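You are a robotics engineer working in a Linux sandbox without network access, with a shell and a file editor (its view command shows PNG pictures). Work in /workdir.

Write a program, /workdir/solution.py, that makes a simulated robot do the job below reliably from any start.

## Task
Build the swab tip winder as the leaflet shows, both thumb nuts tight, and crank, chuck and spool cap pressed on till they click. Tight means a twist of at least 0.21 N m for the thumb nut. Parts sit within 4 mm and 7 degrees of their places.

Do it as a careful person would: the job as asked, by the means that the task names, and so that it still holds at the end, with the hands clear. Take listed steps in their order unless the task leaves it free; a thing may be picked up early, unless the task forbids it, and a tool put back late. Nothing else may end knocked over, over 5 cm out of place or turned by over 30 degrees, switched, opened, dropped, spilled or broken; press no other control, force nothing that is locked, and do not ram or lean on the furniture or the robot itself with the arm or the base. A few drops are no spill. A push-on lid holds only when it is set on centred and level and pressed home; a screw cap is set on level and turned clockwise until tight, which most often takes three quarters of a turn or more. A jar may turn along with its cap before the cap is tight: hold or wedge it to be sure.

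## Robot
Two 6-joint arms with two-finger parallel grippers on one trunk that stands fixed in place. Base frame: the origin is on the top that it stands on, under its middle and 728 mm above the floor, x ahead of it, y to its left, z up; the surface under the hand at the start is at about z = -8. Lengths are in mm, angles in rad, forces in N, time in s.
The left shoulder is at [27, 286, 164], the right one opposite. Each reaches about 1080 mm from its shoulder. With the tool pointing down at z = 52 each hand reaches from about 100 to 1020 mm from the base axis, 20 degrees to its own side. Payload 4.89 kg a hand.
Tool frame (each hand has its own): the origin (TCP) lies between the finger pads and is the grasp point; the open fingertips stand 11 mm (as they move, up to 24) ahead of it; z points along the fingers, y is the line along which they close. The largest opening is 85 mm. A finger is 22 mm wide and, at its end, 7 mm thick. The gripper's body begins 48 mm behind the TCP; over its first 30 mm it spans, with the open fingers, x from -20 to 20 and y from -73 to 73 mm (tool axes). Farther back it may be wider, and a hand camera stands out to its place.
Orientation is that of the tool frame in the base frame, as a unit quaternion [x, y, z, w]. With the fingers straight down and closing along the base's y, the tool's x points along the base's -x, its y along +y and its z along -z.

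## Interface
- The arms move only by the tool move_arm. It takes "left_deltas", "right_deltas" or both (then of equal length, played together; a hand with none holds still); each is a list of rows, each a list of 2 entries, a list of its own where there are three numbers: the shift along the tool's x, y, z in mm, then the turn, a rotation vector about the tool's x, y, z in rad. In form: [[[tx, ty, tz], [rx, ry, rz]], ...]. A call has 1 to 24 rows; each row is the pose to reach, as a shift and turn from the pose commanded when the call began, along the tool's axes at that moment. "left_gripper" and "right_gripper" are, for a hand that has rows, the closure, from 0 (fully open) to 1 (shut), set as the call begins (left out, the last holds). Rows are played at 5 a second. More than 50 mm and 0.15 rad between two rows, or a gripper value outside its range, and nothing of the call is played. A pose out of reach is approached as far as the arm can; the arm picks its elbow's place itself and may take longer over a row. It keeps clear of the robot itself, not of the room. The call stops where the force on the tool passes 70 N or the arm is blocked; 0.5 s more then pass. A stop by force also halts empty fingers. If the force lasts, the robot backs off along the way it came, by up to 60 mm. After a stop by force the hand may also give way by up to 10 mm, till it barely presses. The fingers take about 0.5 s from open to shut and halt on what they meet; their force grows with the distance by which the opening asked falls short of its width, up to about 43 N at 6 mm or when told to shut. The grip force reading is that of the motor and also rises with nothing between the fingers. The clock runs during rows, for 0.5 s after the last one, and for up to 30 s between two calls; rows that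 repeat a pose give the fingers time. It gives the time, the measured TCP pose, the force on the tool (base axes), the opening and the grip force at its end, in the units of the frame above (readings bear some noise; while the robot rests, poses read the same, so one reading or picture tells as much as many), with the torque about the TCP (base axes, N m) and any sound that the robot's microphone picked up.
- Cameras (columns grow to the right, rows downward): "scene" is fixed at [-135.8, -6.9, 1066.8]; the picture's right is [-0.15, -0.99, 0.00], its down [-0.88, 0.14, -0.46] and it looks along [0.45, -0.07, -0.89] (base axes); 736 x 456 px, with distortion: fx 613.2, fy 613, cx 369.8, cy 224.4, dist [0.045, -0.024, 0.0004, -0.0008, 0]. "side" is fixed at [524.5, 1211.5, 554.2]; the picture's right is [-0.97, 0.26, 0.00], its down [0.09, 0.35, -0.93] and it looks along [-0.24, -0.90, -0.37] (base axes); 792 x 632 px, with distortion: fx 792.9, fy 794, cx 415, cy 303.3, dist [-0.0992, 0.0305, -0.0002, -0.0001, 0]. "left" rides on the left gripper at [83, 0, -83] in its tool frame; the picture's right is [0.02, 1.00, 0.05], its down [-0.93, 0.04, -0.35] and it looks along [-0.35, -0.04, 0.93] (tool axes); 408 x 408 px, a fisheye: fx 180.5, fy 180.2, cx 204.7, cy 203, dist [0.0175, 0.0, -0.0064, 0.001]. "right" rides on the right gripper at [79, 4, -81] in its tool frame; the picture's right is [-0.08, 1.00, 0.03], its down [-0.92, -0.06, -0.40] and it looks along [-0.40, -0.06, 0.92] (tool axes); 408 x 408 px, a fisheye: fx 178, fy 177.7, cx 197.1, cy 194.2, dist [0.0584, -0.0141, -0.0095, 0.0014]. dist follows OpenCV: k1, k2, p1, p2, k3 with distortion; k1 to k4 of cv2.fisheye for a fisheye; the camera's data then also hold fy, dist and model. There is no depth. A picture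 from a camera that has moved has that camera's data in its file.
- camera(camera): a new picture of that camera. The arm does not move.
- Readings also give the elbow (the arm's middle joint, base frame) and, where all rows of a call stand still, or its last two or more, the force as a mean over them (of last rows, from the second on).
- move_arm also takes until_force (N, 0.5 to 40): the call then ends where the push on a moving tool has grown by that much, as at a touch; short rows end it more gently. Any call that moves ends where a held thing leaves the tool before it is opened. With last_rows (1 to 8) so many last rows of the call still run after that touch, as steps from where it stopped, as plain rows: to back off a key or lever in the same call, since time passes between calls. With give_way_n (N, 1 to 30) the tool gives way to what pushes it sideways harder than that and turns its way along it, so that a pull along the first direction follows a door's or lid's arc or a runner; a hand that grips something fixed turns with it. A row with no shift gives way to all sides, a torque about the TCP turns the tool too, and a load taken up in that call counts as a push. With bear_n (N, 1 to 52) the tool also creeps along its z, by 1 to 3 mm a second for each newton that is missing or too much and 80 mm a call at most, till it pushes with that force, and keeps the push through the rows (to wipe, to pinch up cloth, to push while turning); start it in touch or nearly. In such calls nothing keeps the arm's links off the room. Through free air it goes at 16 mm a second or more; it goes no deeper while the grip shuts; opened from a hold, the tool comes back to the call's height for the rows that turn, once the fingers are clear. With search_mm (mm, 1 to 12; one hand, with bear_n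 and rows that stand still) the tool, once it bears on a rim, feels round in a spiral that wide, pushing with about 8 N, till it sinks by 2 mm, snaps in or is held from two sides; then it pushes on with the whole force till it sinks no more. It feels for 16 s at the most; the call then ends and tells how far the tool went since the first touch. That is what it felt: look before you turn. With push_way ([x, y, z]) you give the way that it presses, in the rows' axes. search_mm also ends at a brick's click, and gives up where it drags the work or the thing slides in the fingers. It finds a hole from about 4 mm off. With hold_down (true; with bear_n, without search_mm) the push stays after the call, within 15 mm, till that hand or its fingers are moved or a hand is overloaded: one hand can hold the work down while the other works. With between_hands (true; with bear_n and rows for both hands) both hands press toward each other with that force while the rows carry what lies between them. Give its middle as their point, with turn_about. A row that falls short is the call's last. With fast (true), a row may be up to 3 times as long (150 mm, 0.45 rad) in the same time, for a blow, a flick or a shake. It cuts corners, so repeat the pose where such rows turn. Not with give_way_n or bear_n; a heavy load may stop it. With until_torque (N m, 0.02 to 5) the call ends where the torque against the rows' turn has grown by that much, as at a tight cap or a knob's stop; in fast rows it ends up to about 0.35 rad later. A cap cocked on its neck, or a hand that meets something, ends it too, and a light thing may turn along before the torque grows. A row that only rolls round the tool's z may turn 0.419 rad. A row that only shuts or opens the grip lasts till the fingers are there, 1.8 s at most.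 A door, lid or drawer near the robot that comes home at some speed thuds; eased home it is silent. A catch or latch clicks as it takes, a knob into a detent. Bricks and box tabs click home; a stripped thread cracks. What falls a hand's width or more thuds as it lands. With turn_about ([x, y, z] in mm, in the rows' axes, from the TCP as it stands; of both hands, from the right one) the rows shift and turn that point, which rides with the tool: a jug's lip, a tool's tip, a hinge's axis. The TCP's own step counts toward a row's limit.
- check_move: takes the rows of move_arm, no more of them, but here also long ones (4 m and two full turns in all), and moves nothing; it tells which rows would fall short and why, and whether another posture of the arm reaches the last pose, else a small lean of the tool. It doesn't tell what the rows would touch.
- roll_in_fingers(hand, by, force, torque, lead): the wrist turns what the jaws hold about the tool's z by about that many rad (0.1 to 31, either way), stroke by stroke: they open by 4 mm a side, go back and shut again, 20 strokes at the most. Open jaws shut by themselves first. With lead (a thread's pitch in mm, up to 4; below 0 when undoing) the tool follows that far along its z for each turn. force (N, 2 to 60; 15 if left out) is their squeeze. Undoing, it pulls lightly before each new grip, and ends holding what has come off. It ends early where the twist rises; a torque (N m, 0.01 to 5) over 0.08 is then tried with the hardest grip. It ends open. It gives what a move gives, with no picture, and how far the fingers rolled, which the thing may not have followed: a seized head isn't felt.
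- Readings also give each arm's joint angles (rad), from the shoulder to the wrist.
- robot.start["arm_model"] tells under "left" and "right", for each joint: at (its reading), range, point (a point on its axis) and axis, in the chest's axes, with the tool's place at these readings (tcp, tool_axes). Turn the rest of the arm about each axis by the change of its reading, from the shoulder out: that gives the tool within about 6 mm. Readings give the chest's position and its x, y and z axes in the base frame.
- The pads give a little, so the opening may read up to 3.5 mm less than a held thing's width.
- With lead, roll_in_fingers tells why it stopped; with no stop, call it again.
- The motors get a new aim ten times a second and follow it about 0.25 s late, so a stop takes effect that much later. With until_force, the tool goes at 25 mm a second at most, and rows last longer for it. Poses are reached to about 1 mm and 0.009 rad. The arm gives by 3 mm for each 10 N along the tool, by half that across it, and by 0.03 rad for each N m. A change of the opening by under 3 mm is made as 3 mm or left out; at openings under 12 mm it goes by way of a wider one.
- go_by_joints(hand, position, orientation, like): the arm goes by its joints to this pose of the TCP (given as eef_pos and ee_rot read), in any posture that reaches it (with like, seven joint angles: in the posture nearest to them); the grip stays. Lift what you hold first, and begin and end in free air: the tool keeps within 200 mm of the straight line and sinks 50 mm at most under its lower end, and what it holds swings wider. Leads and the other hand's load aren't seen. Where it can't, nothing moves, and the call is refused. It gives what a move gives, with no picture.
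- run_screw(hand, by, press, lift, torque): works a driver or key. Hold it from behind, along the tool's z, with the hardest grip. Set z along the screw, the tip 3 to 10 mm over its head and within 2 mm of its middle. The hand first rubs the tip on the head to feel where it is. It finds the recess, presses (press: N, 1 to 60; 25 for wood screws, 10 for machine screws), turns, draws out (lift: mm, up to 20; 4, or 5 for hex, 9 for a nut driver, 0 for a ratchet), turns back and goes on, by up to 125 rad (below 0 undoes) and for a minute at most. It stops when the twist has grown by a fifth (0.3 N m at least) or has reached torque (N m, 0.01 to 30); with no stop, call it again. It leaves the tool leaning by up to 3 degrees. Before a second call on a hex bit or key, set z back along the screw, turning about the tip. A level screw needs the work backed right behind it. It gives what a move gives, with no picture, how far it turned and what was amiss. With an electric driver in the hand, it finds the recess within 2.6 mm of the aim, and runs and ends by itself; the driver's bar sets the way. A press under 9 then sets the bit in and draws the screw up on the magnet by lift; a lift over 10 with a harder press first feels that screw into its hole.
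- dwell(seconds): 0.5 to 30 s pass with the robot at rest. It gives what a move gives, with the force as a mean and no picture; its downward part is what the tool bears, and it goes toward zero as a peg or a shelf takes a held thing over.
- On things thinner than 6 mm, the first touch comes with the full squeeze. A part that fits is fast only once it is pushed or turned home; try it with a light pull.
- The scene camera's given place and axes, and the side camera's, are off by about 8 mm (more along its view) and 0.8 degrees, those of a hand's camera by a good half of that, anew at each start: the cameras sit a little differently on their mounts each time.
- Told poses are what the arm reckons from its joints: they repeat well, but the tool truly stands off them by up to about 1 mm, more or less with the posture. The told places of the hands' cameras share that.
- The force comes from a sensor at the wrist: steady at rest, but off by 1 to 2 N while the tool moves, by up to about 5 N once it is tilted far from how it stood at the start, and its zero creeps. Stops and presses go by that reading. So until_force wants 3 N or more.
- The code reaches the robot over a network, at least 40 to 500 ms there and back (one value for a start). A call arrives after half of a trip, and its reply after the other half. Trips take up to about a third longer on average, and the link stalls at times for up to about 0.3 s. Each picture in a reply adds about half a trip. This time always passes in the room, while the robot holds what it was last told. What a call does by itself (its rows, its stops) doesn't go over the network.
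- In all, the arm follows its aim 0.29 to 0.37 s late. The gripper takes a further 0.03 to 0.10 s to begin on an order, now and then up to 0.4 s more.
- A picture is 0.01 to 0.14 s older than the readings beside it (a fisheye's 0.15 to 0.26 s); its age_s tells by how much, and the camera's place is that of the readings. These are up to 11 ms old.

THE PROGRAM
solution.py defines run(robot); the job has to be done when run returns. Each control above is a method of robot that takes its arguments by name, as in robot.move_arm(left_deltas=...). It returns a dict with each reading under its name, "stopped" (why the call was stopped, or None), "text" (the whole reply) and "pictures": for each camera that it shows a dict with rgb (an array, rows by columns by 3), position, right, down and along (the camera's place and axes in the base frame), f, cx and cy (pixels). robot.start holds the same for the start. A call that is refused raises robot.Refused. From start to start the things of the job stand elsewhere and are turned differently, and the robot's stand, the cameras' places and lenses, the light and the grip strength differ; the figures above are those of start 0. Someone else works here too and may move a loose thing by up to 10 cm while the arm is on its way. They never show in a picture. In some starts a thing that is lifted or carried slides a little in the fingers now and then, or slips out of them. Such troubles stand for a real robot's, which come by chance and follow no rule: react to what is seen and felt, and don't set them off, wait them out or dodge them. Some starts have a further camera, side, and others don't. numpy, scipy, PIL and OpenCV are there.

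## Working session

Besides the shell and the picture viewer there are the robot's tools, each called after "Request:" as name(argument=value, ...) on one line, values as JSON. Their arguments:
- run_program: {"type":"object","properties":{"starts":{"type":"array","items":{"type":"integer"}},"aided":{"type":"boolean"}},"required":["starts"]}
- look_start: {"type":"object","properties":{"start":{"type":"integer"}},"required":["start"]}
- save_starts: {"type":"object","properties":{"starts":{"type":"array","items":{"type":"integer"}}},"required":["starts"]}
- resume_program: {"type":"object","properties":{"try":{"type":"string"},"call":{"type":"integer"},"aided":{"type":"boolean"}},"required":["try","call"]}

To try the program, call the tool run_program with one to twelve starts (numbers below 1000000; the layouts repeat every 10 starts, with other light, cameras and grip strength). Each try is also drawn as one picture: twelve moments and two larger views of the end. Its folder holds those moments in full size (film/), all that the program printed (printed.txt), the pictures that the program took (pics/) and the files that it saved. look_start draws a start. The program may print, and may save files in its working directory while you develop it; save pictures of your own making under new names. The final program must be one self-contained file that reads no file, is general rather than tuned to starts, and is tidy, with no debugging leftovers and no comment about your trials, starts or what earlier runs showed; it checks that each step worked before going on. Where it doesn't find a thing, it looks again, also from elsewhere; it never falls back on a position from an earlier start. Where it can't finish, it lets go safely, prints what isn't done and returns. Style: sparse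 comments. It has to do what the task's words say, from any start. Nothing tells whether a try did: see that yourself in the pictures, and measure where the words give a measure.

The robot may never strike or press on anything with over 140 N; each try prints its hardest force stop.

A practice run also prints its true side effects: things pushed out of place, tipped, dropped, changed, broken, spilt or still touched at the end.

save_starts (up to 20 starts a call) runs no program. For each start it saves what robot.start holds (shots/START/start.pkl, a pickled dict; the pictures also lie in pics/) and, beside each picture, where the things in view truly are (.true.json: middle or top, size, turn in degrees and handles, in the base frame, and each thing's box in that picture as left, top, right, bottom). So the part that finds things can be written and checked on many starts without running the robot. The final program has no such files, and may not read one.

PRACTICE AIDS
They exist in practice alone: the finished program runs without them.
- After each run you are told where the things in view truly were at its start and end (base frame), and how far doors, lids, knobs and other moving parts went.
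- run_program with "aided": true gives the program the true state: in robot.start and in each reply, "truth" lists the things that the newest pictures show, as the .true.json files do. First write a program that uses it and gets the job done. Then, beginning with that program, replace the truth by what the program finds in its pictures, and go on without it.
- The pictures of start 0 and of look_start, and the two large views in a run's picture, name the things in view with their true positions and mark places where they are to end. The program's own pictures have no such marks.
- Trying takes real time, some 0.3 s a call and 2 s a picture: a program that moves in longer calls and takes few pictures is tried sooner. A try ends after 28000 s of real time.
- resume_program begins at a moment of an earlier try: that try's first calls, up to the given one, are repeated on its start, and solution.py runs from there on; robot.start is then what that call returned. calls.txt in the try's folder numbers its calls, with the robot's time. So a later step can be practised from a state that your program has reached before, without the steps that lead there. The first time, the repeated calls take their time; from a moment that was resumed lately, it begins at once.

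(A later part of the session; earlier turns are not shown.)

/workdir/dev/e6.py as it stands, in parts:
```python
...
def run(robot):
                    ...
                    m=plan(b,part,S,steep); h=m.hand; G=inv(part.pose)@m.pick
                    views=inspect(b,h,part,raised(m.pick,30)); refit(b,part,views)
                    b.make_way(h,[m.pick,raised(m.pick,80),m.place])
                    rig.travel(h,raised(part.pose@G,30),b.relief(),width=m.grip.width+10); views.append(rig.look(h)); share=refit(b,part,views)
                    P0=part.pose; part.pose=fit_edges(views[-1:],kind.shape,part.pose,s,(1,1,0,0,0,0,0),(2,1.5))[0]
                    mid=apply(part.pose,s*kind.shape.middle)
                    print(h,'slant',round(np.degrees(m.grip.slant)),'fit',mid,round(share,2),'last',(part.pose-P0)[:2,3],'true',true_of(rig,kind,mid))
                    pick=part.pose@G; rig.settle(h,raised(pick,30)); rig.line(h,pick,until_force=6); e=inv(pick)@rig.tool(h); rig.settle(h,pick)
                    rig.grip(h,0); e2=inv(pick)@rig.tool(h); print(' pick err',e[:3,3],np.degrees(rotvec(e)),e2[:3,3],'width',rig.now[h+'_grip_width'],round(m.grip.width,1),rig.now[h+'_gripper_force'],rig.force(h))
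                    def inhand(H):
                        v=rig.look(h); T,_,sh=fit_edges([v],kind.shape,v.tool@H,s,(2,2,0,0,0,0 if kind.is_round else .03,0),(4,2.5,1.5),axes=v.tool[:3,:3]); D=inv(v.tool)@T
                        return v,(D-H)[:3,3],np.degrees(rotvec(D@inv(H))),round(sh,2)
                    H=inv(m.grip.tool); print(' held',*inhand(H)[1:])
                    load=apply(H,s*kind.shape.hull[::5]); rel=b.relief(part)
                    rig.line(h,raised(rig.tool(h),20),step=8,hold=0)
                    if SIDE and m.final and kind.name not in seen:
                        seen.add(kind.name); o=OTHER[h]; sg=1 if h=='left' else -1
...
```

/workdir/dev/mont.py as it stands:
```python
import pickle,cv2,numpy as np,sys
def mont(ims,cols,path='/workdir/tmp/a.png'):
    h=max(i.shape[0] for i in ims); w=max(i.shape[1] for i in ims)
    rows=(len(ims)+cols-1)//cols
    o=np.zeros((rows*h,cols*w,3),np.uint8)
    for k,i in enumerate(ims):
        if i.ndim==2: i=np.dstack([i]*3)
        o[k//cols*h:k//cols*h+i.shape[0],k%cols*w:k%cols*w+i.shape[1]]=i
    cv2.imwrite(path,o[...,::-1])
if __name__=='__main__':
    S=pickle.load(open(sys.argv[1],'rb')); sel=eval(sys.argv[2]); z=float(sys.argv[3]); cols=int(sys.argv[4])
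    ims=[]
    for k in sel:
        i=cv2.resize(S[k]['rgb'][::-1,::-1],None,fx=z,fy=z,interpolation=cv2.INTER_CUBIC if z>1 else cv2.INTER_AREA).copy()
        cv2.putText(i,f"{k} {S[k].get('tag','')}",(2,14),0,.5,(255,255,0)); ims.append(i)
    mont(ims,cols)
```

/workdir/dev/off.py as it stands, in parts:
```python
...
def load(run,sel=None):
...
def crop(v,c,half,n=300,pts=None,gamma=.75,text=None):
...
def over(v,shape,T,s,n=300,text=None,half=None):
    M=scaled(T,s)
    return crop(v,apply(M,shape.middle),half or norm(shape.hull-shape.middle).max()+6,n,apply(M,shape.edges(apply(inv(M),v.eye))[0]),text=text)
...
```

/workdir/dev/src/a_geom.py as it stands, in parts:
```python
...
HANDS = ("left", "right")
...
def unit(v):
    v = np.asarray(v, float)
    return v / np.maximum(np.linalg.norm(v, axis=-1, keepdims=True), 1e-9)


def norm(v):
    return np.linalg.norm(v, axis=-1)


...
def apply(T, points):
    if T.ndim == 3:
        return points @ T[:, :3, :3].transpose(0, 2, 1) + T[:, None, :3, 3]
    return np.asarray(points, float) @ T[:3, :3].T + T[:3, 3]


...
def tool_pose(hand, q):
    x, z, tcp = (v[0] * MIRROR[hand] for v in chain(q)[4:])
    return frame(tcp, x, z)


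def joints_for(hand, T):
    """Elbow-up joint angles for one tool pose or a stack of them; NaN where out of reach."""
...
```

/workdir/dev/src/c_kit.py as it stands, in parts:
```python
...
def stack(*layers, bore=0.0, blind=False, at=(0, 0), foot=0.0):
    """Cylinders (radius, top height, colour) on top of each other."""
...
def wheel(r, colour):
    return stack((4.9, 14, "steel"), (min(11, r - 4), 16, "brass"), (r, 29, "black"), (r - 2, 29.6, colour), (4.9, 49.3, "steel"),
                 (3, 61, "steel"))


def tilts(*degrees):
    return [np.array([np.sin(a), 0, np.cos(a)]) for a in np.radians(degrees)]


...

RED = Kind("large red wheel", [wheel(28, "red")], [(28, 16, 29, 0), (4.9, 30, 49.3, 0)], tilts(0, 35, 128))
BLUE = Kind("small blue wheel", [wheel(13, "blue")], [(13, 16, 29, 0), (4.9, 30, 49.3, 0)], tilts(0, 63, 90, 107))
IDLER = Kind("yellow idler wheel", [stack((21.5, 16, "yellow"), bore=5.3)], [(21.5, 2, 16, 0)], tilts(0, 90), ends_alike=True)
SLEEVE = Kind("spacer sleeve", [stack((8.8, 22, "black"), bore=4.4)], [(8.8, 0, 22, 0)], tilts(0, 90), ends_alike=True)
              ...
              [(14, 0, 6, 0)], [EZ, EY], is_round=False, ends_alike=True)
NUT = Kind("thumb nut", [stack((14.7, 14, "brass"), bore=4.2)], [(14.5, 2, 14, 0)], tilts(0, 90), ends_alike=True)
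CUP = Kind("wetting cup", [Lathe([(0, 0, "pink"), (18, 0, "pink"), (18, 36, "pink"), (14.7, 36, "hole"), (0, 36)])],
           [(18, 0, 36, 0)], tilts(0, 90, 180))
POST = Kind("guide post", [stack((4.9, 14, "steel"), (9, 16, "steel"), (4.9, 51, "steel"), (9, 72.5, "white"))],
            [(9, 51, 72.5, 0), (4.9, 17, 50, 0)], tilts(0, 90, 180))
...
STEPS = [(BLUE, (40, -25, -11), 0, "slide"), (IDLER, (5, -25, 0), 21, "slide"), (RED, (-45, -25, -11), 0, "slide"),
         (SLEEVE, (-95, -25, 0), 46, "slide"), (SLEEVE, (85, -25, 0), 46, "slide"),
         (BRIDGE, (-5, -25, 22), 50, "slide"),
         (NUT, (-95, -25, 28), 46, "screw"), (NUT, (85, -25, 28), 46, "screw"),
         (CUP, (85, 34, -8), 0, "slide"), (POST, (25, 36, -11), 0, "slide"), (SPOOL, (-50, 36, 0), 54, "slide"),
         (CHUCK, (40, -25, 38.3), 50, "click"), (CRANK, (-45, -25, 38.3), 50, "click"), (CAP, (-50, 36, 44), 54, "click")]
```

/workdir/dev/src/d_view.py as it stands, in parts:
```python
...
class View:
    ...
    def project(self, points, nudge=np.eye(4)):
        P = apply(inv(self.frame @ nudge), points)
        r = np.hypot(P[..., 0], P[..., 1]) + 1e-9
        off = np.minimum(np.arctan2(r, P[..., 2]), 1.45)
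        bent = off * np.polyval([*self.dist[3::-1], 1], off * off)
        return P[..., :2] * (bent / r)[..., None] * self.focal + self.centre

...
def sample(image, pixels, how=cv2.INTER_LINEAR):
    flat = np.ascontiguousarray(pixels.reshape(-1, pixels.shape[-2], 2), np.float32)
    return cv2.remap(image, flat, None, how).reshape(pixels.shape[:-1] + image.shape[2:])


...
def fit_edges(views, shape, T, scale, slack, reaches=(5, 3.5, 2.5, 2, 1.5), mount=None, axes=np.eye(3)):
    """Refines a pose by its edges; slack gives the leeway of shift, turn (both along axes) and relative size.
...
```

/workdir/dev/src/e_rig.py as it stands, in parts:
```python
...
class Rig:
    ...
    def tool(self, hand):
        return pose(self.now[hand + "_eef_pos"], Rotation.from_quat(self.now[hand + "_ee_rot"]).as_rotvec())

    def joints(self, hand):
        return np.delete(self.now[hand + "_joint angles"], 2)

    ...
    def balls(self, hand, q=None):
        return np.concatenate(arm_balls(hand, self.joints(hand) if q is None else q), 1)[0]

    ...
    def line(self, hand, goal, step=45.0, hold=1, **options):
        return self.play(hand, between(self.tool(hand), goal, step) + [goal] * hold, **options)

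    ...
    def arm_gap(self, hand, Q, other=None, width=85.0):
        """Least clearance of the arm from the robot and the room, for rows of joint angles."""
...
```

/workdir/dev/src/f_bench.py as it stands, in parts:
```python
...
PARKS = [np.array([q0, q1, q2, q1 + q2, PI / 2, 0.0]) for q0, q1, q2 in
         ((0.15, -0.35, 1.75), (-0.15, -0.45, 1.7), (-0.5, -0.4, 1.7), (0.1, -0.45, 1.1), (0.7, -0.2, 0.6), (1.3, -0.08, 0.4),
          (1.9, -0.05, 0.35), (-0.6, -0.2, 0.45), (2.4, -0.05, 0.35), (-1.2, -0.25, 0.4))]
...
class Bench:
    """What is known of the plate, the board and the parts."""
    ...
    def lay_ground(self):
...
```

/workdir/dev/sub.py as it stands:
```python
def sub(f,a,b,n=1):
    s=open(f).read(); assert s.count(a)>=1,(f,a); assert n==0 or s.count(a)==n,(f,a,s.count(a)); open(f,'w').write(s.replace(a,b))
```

```bash
cd /workdir/dev; cat > v3.py <<'E'
from off import *
ims=[]
for st in (4,2):
    rig,V,X=load((10,st),lambda k,s:s['hand'] in HANDS and s['now'][s['hand']+'_gripper_force']>20)
    for v in V:
        a=unit(apply(v.tool,(0,0,15))-v.eye); r=-v.tool[:3,1]; d=np.cross(a,r); u,w=np.meshgrid(np.linspace(-40,40,190),np.linspace(-40,40,190))
        i=sample(v.rgb,v.project(apply(v.tool,(0,0,15))+u[...,None]*r+w[...,None]*d),cv2.INTER_CUBIC); i=(255*(i/255)**.7).astype(np.uint8)
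        cv2.putText(i,v.tag[:22],(2,12),0,.42,(255,255,0)); ims.append(i)
mont(ims,10)
E
python3 v3.py
```

```text
(no output)
```

View /workdir/tmp/a.png

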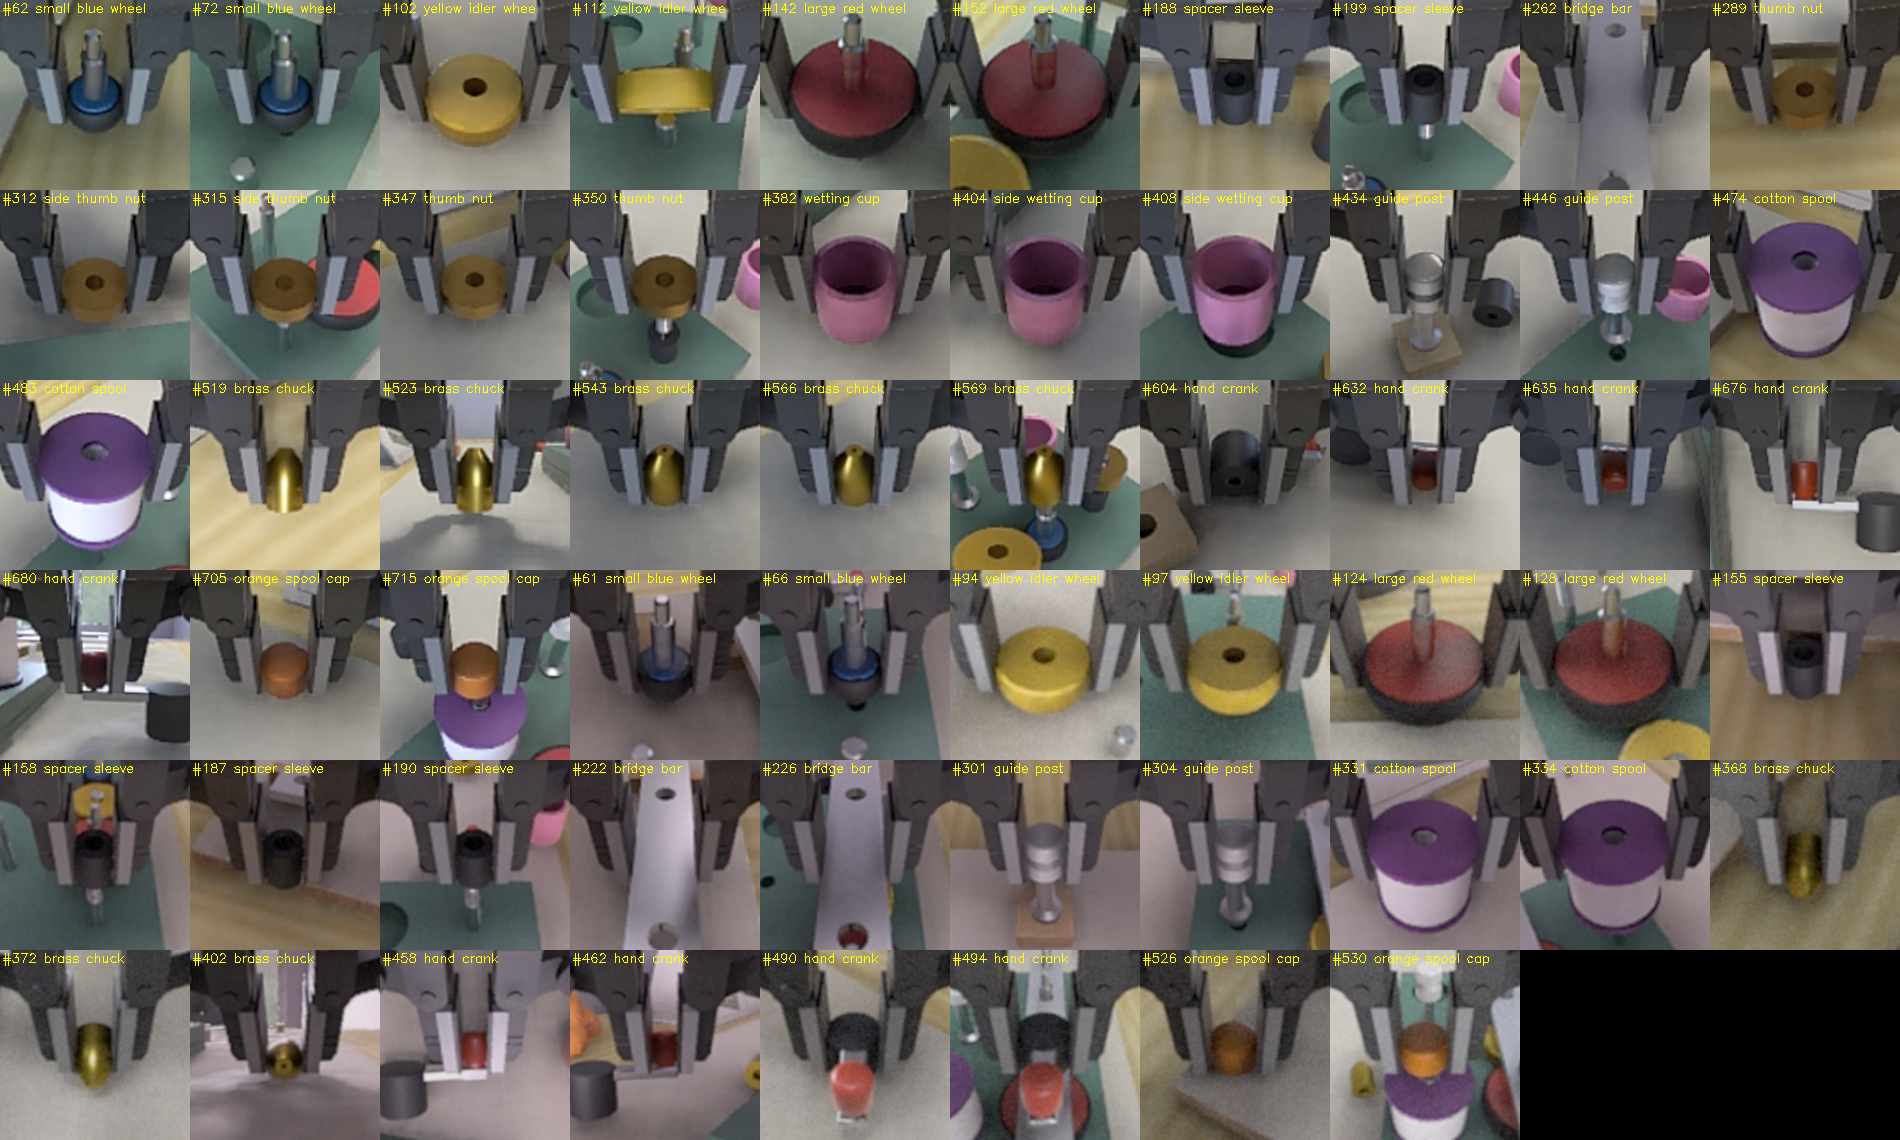

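```bash
cd /workdir/dev; cat > v4.py <<'E'
from off import *
ims=[]
for st in (4,2):
    rig,V,X=load((10,st))
    for name,dz,half,key in (('hand crank',0,30,lambda v,c:norm(v.eye-c)),('large red wheel',24,14,lambda v,c:norm(v.eye-c)*(2-unit(v.eye-c)[2])),('thumb nut',0,22,lambda v,c:norm(v.eye-c)*(.3+unit(v.eye-c)[2]))):
        C=[]
        for v in V:
            for t in v.truth:
                c=np.array(t['centre'])+(0,0,dz)
                if t['name']==name and sample(v.free,v.project(c[None]))[0]>.9: C.append((key(v,c),v,c))
        for _,v,c in sorted(C,key=lambda c:c[0])[:6]: ims.append(crop(v,c,half,300,text=v.tag,gamma=.55))
mont(ims,6)
E
python3 v4.py
```

```text
(no output)
```

View /workdir/tmp/a.png

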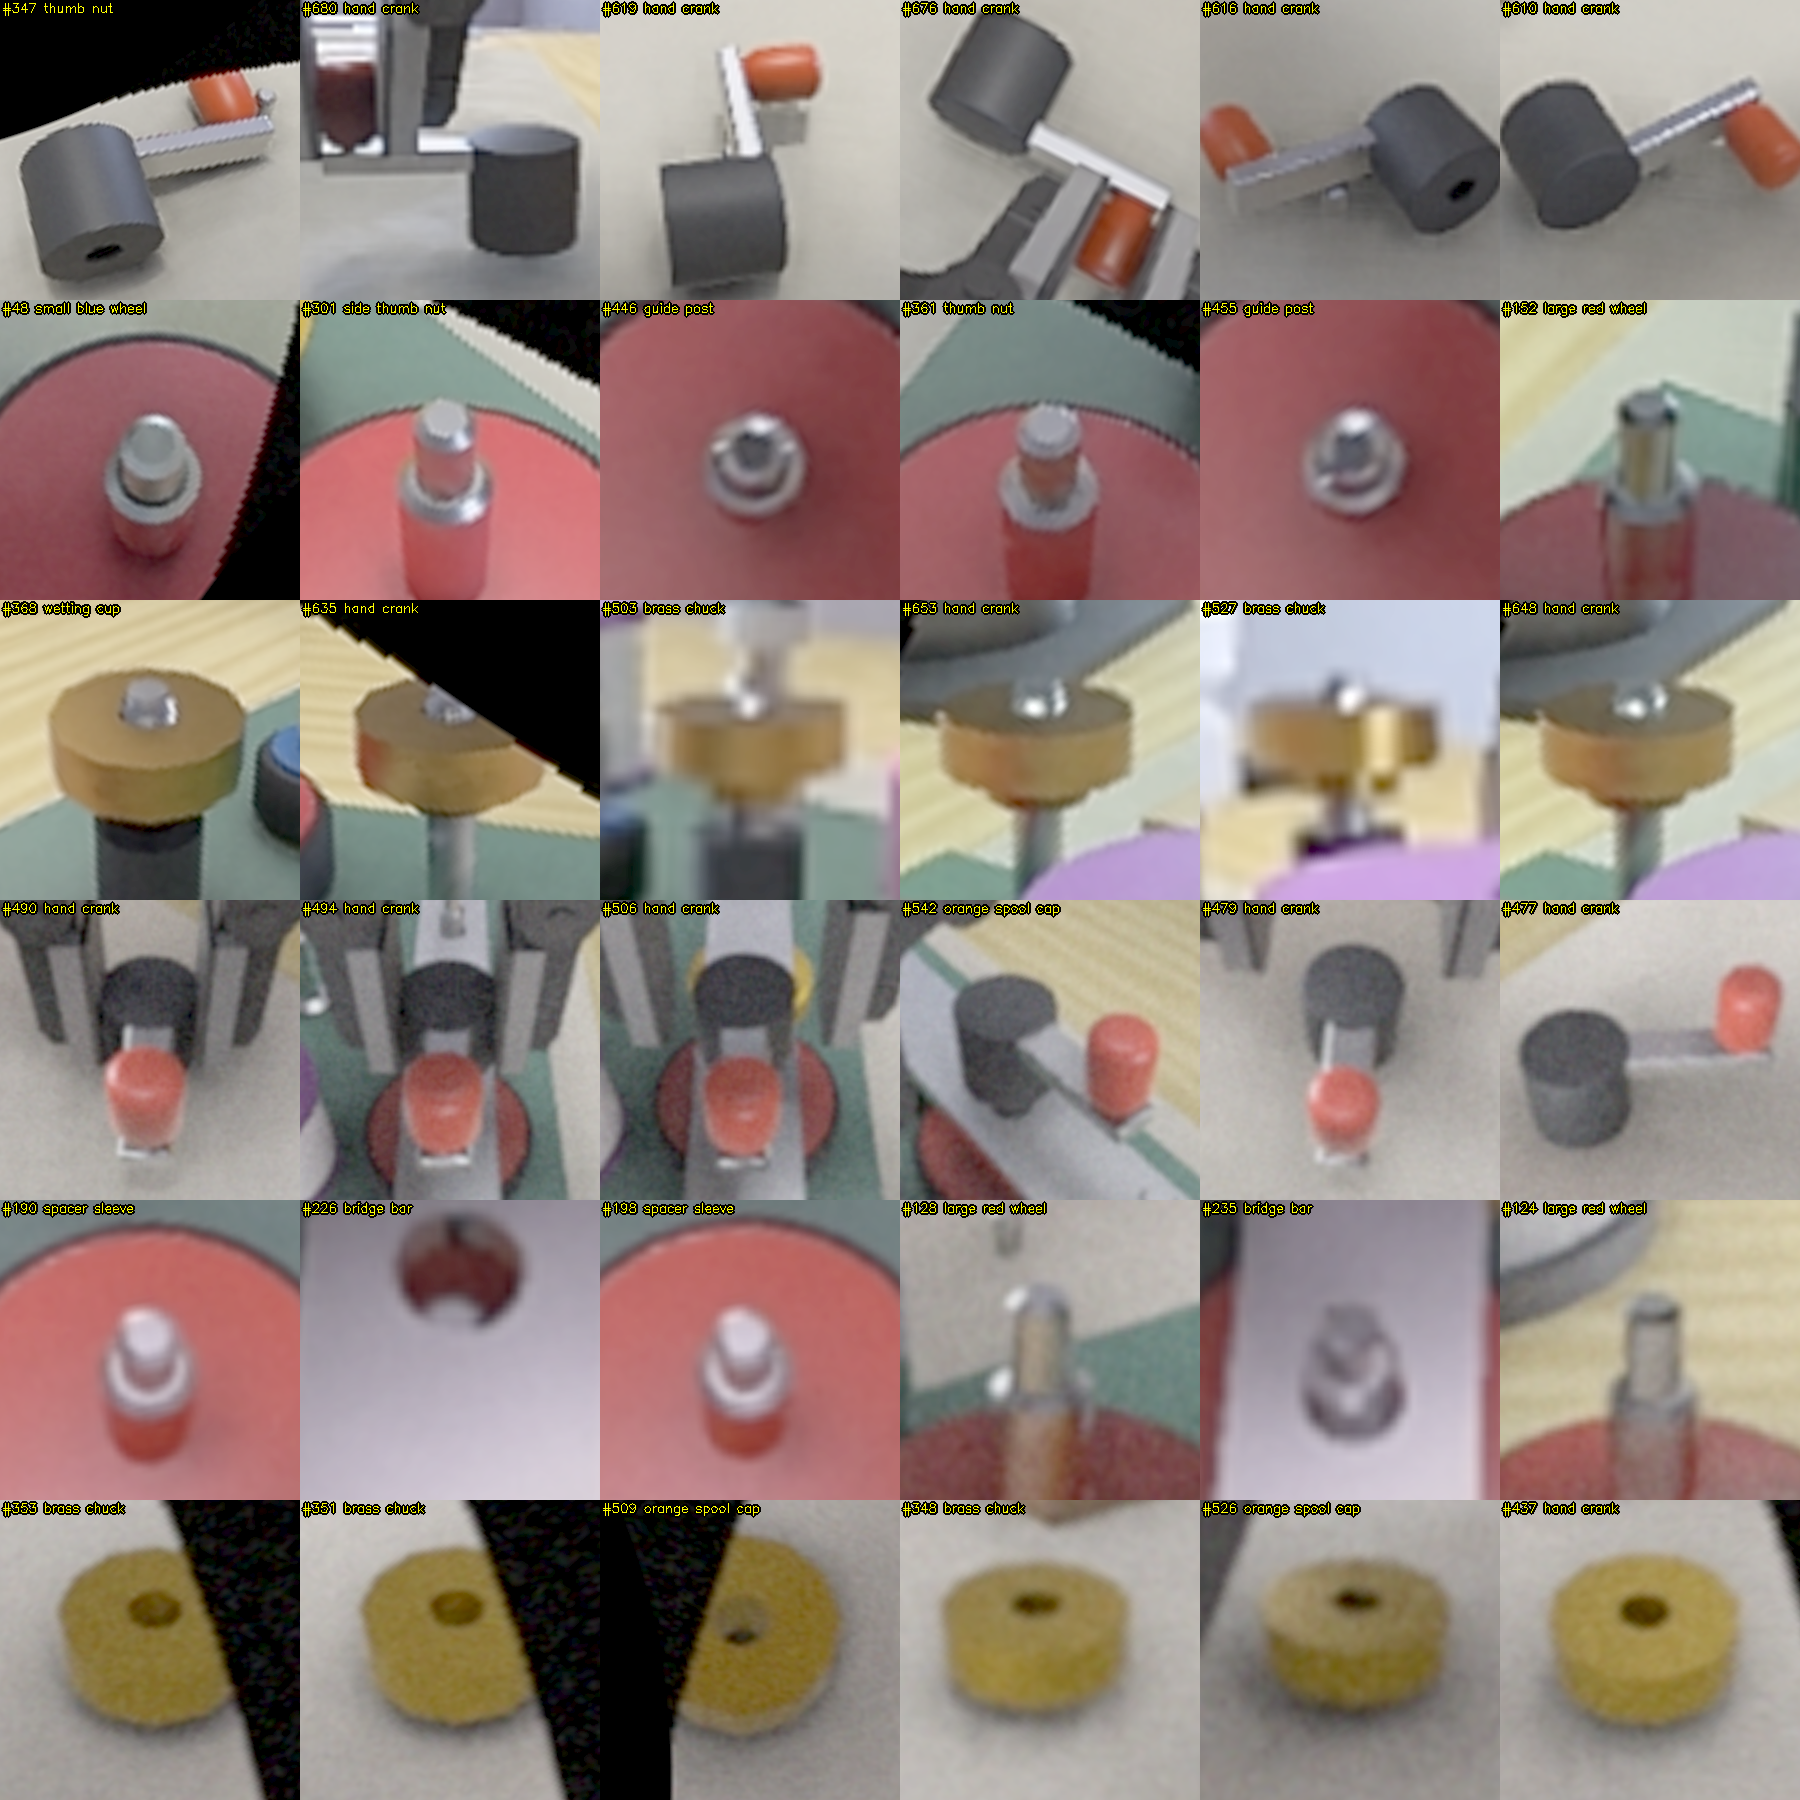

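```bash
cd /workdir/dev; python3 - <<'E'
from sub import sub
sub('src/c_kit.py','''    return stack((4.9, 14, "steel"), (min(11, r - 4), 16, "brass"), (r, 29, "black"), (r - 2, 29.6, colour), (4.9, 49.3, "steel"),
                 (3, 61, "steel"))''','''    return stack((4.9, 11, "steel"), (11, 13, "brass"), (r, 27, "black"), (r - 2, 29, colour), (4.9, 49.3, "steel"), (3, 61, "steel"))''')
sub('src/c_kit.py',"(28, 16, 29, 0)","(28, 13, 27, 0)"); sub('src/c_kit.py',"(13, 16, 29, 0)","(13, 13, 27, 0)")
sub('src/c_kit.py',"tilts(0, 35, 128)","tilts(0, 29.5, 126)"); sub('src/c_kit.py',"tilts(0, 63, 90, 107)","tilts(0, 90, 106.5)")
sub('src/c_kit.py','[stack((21.5, 16, "yellow"), bore=5.3)], [(21.5, 2, 16, 0)]','[stack((21.5, 14, "yellow"), (19.5, 16, "yellow"), bore=5.5)], [(21.5, 0, 14, 0)]')
sub('src/c_kit.py','[stack((14.7, 14, "brass"), bore=4.2)], [(14.5, 2, 14, 0)], tilts(0, 90), ends_alike=True','[stack((8, 4, "brass"), (14.7, 14, "brass"), bore=4.2)], [(14.6, 4, 14, 0)], tilts(0, 31, 90, 180)')
sub('src/c_kit.py','stack((4.9, 14, "steel"), (9, 16, "steel"), (4.9, 51, "steel")','stack((4.9, 11, "steel"), (9, 14, "steel"), (4.9, 51, "steel")')
E
cat > v2.py <<'E'
from off import *
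rig,V,X=load((10,4),lambda k,s:'side' in s['tag'])
S=pickle.load(open('../runs/010_start4/shots.pkl','rb')); K={k.name:k for k,*_ in STEPS}
ims=[]; V=[v for v in V if 'part' in S[v.k]]
for a,b in zip(V[::2],V[1::2]):
    k=K[a.tag.split('side ')[1]]; T=S[a.k]['part']
    for v in (a,b): v.free[:]=1
    T2,_,sh=fit_edges([a,b],k.shape,T,.955,(2,2,2,.03,.03,0,0),(3,2,1.5)); print(k.name,(T2-T)[:3,3],sh)
    ims+=[over(v,k.shape,T2,.955,380,half=40) for v in (a,b)]
mont(ims,5)
E
python3 v2.py; python3 - <<'E'
from off import *
rig,V,X=load((10,2),lambda k,s:s['tag'].startswith(('#235','#239','#245')))
for v in V:
    rig.now.update(v.now); print(v.tag,rig.joints('left'),rig.joints('right'),rig.tool('left')[:3,3],rig.tool('right')[:3,3])
    A,B=rig.balls('left'),rig.balls('right'); D=cdist(A[:,:3],B[:,:3])-A[:,3,None]-B[:,3]; i,j=np.unravel_index(D.argmin(),D.shape); print(D.min(),i,j,A[i],B[j])
E
sed -n 234,242p ../runs/010_start2/calls.txt
```

```text
small blue wheel [0.46 0.07 2.09] 0.5936854191155635
yellow idler wheel [-1.64 -0.95  2.15] 0.7005048672319997
large red wheel [-0.07  1.07  2.07] 0.49642981533369496
spacer sleeve [-1.66 -1.85  0.25] 0.6489642568620604
guide post [-1.09 -0.06  1.63] 0.4949081132105724
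cotton spool [-1.02 -0.79  0.05] 0.6816632006622316
orange spool cap [-0.67  0.55  2.29] 0.7824842698112422
#235 bridge bar [ 1.29 -0.09  0.41  0.33  1.57 -0.  ] [ 0.79 -0.04  2.29  2.25  1.57  2.11] [-18.  201.6 717.7] [236.9 -51.2 100.7]
333.63471056851864 0 40 [ -7.32 400.8  164.    79.  ] [215.17  33.37 194.65  18.  ]
#239 thumb nut [ 1.2   0.46  1.16  1.72  1.29 -0.52] [ 0.15 -0.35  1.75  1.4   1.57  0.  ] [ 127.6 -308.1  302.7] [ 377.2 -235.8  388.3]
20.136372435370305 33 28 [ 187.01 -259.32  553.69   46.  ] [ 278.47 -257.32  630.01   53.  ]
#245 thumb nut [ 1.16  0.56  1.23  1.9   1.22 -0.62] [ 0.15 -0.35  1.74  1.39  1.57 -0.  ] [ 155.3 -338.4  226.7] [ 375.3 -236.5  392.6]
-7.273209478382171 25 47 [ 313.36 -132.58  441.81   53.  ] [ 365.9  -179.84  444.66   25.  ]
234 437.8 s move_arm
235 437.9 s camera
236 442.4 s move_arm
237 447.6 s move_arm
238 448.8 s move_arm
239 449.0 s camera
240 451.1 s move_arm
241 452.1 s move_arm
242 452.3 s camera
```

View /workdir/tmp/a.png

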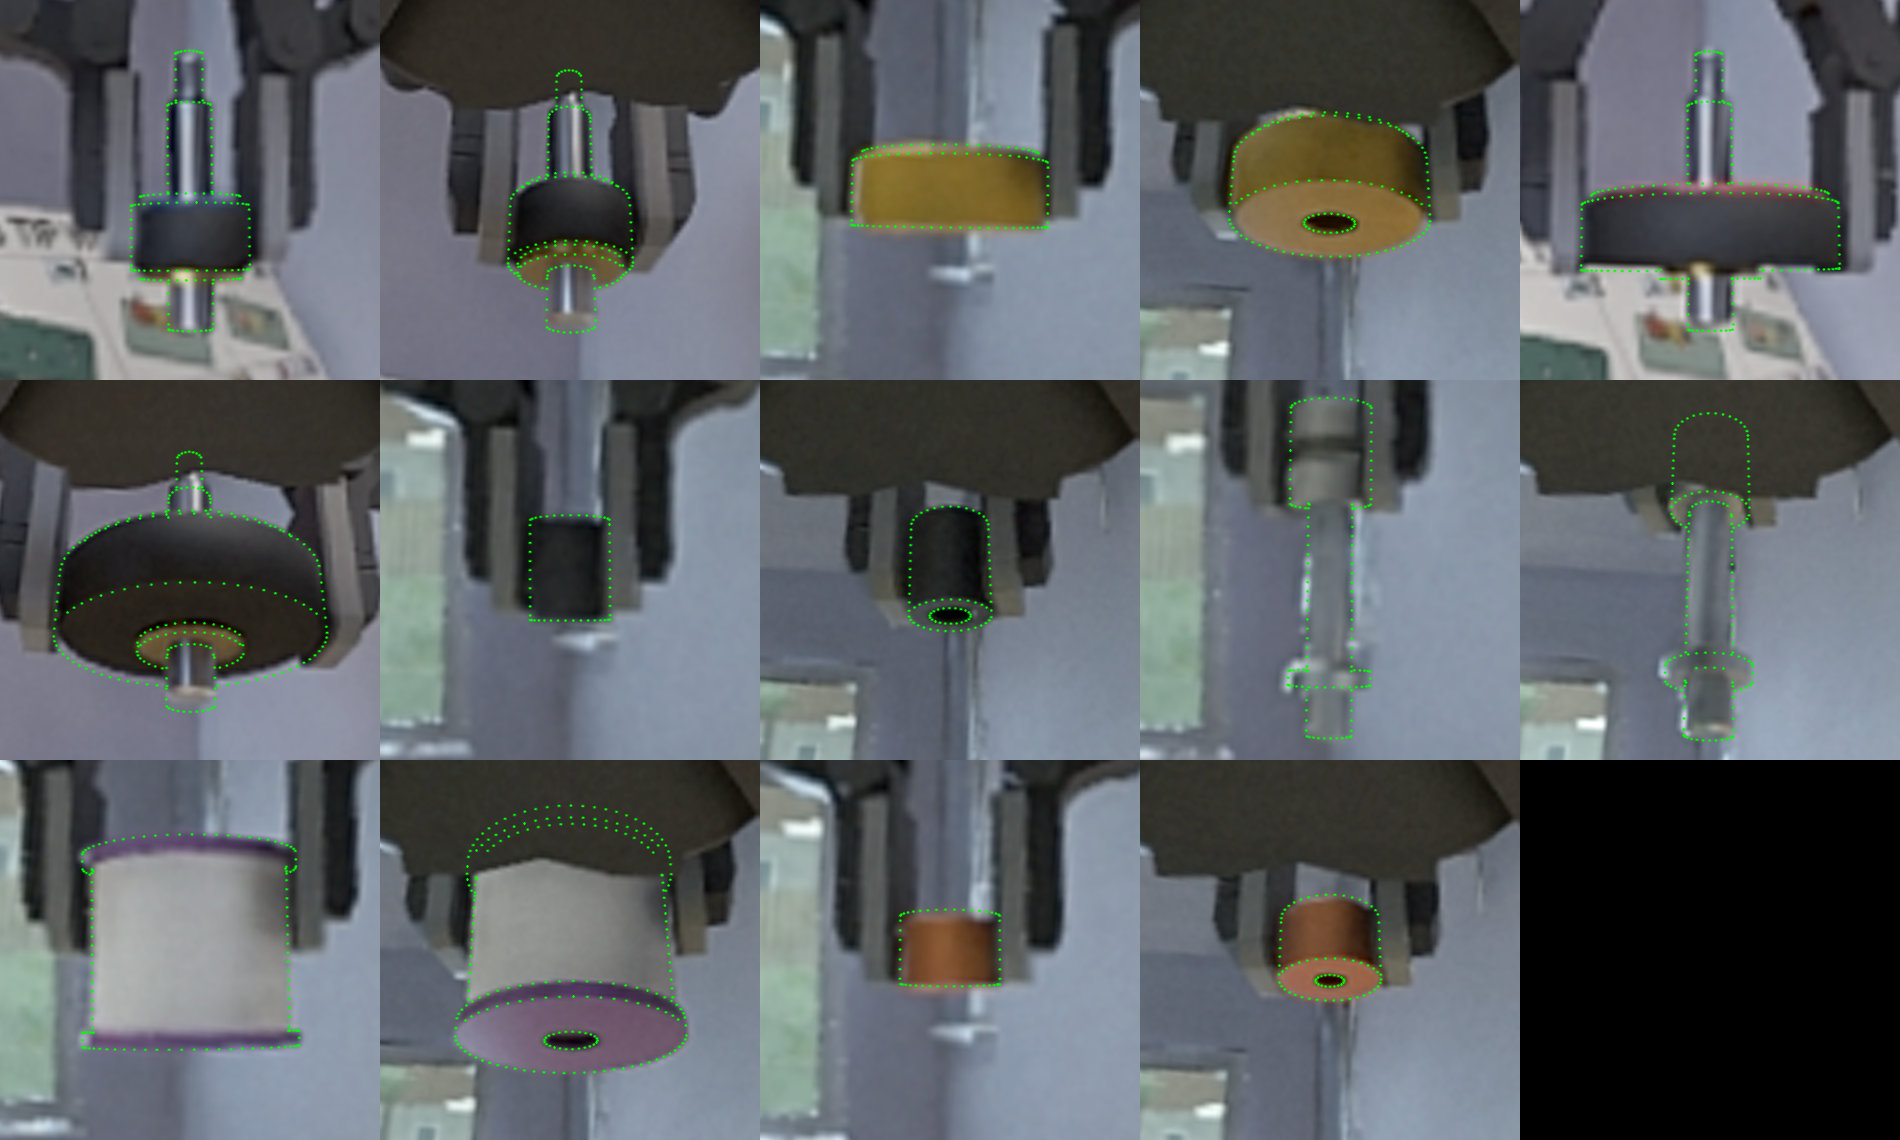

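```bash
cd /workdir/dev; python3 - <<'E'
from off import *
rig,V,X=load((10,4),lambda k,s:s['tag'].startswith(('#81 ','#158 ','#207 ','#160 ')))
b=Bench(rig); b.scale=X['scale']; b.lay_ground()
for v in V:
    rig.now.update(v.now); print(v.tag,rig.joints('left'),rig.joints('right'),rig.tool('right')[:3,3])
    Q=np.linspace(rig.joints('right'),PARKS[0],12); print(rig.arm_gap('right',Q,rig.balls('left')),rig.arm_gap('right',Q))
print([ (rig.arm_gap('right',p)[0].round(),rig.arm_gap('left',p)[0].round(),tool_pose('right',p)[:3,3].round(),np.isnan(joints_for('right',tool_pose('right',p))).any()) for p in PARKS])
E
```

```text
#81 small blue wheel [ 0.15 -0.35  1.75  1.4   1.57 -0.  ] [0.91 0.15 2.18 2.33 1.57 2.16] [229.1  15.1  73.5]
[ 47.16  47.02  46.93  46.89  41.44  30.18  20.88  13.74   8.9    6.48   2.05 -11.6 ] [ 47.16  47.02  46.93  46.89  41.44  30.18  20.88  13.74   8.9    6.48   2.05 -11.6 ]
#158 large red wheel [ 0.15 -0.35  1.75  1.4   1.57  0.  ] [ 0.98  0.32  1.97  2.29  1.57 -0.92] [244.7  93.9  67.1]
[ 48.16  47.73  47.38  47.13  46.97  46.9   41.42  28.13  18.06  11.45  -1.13 -11.6 ] [ 48.16  47.73  47.38  47.13  46.97  46.9   41.42  28.13  18.06  11.45  -1.13 -11.6 ]
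#160 spacer sleeve [ 0.15 -0.33  1.63  1.3   1.57  0.  ] [ 0.98  0.32  1.97  2.29  1.57 -0.92] [244.7  93.9  67.1]
[ 48.16  47.73  47.38  47.13  46.97  46.9   41.42  28.13  18.06  11.45  -1.13 -11.6 ] [ 48.16  47.73  47.38  47.13  46.97  46.9   41.42  28.13  18.06  11.45  -1.13 -11.6 ]
#207 spacer sleeve [ 0.94  0.11  2.12  2.23  1.57 -0.04] [ 0.15 -0.35  1.75  1.4   1.57  0.  ] [ 376.4 -236.3  387.9]
[-10.9  -10.96 -11.03 -11.09 -11.15 -11.22 -11.28 -11.35 -11.41 -11.48 -11.54 -11.6 ] [-10.9  -10.96 -11.03 -11.09 -11.15 -11.22 -11.28 -11.35 -11.41 -11.48 -11.54 -11.6 ]
[(np.float64(-12.0), np.float64(48.0), array([ 377., -237.,  388.]), np.False_), (np.float64(-30.0), np.float64(49.0), array([ 364., -330.,  428.]), np.False_), (np.float64(-54.0), np.float64(49.0), array([ 398., -452.,  418.]), np.False_), (np.float64(5.0), np.float64(49.0), array([ 198., -271.,  617.]), np.False_), (np.float64(-15.0), np.float64(47.0), array([ 102., -209.,  700.]), np.False_), (np.float64(2.0), np.float64(47.0), array([ -18., -202.,  718.]), np.False_), (np.float64(-59.0), np.float64(47.0), array([-130., -279.,  721.]), np.False_), (np.float64(45.0), np.float64(47.0), array([ 229., -373.,  718.]), np.False_), (np.float64(-103.0), np.float64(47.0), array([-174., -387.,  721.]), np.False_), (np.float64(48.0), np.float64(48.0), array([ 204., -421.,  721.]), np.False_)]
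```

```bash
cd /workdir/dev; cat > t10.py <<'E'
from off import *
ims=[]
for run in ((10,4),(8,8),(10,2),(8,1)):
    rig,V,X=load(run); s=X['scale']; P=X['plates']['left']
    k=.55
    x,y=np.meshgrid(np.arange(-750,850,1/k),np.arange(600,-500,-1/k))
    pts=apply(P,np.stack([x,y,0*x-34*s],-1))
    best=np.zeros(x.shape); out=np.zeros(x.shape+(3,),np.uint8)
    for v in V:
        px=v.project(pts); d=v.eye-pts; w=sample(v.free,px)*(d[...,2]/norm(d))**8
        im=sample(v.rgb,px,cv2.INTER_CUBIC); m=w>best; out[m]=im[m]; best=np.maximum(best,w)
    for gx in range(-700,860,100): cv2.putText(out,str(gx),(int((gx+750)*k),12),0,.4,(255,255,0)); cv2.line(out,(int((gx+750)*k),0),(int((gx+750)*k),20+600*(gx==600)),(255,255,0))
    for gy in range(-400,601,100): cv2.putText(out,str(gy),(0,int((600-gy)*k)),0,.4,(255,255,0)); cv2.line(out,(0,int((600-gy)*k)),(20,int((600-gy)*k)),(255,255,0))
    ims.append(out)
mont(ims,2)
E
python3 t10.py
```

```text
(no output)
```

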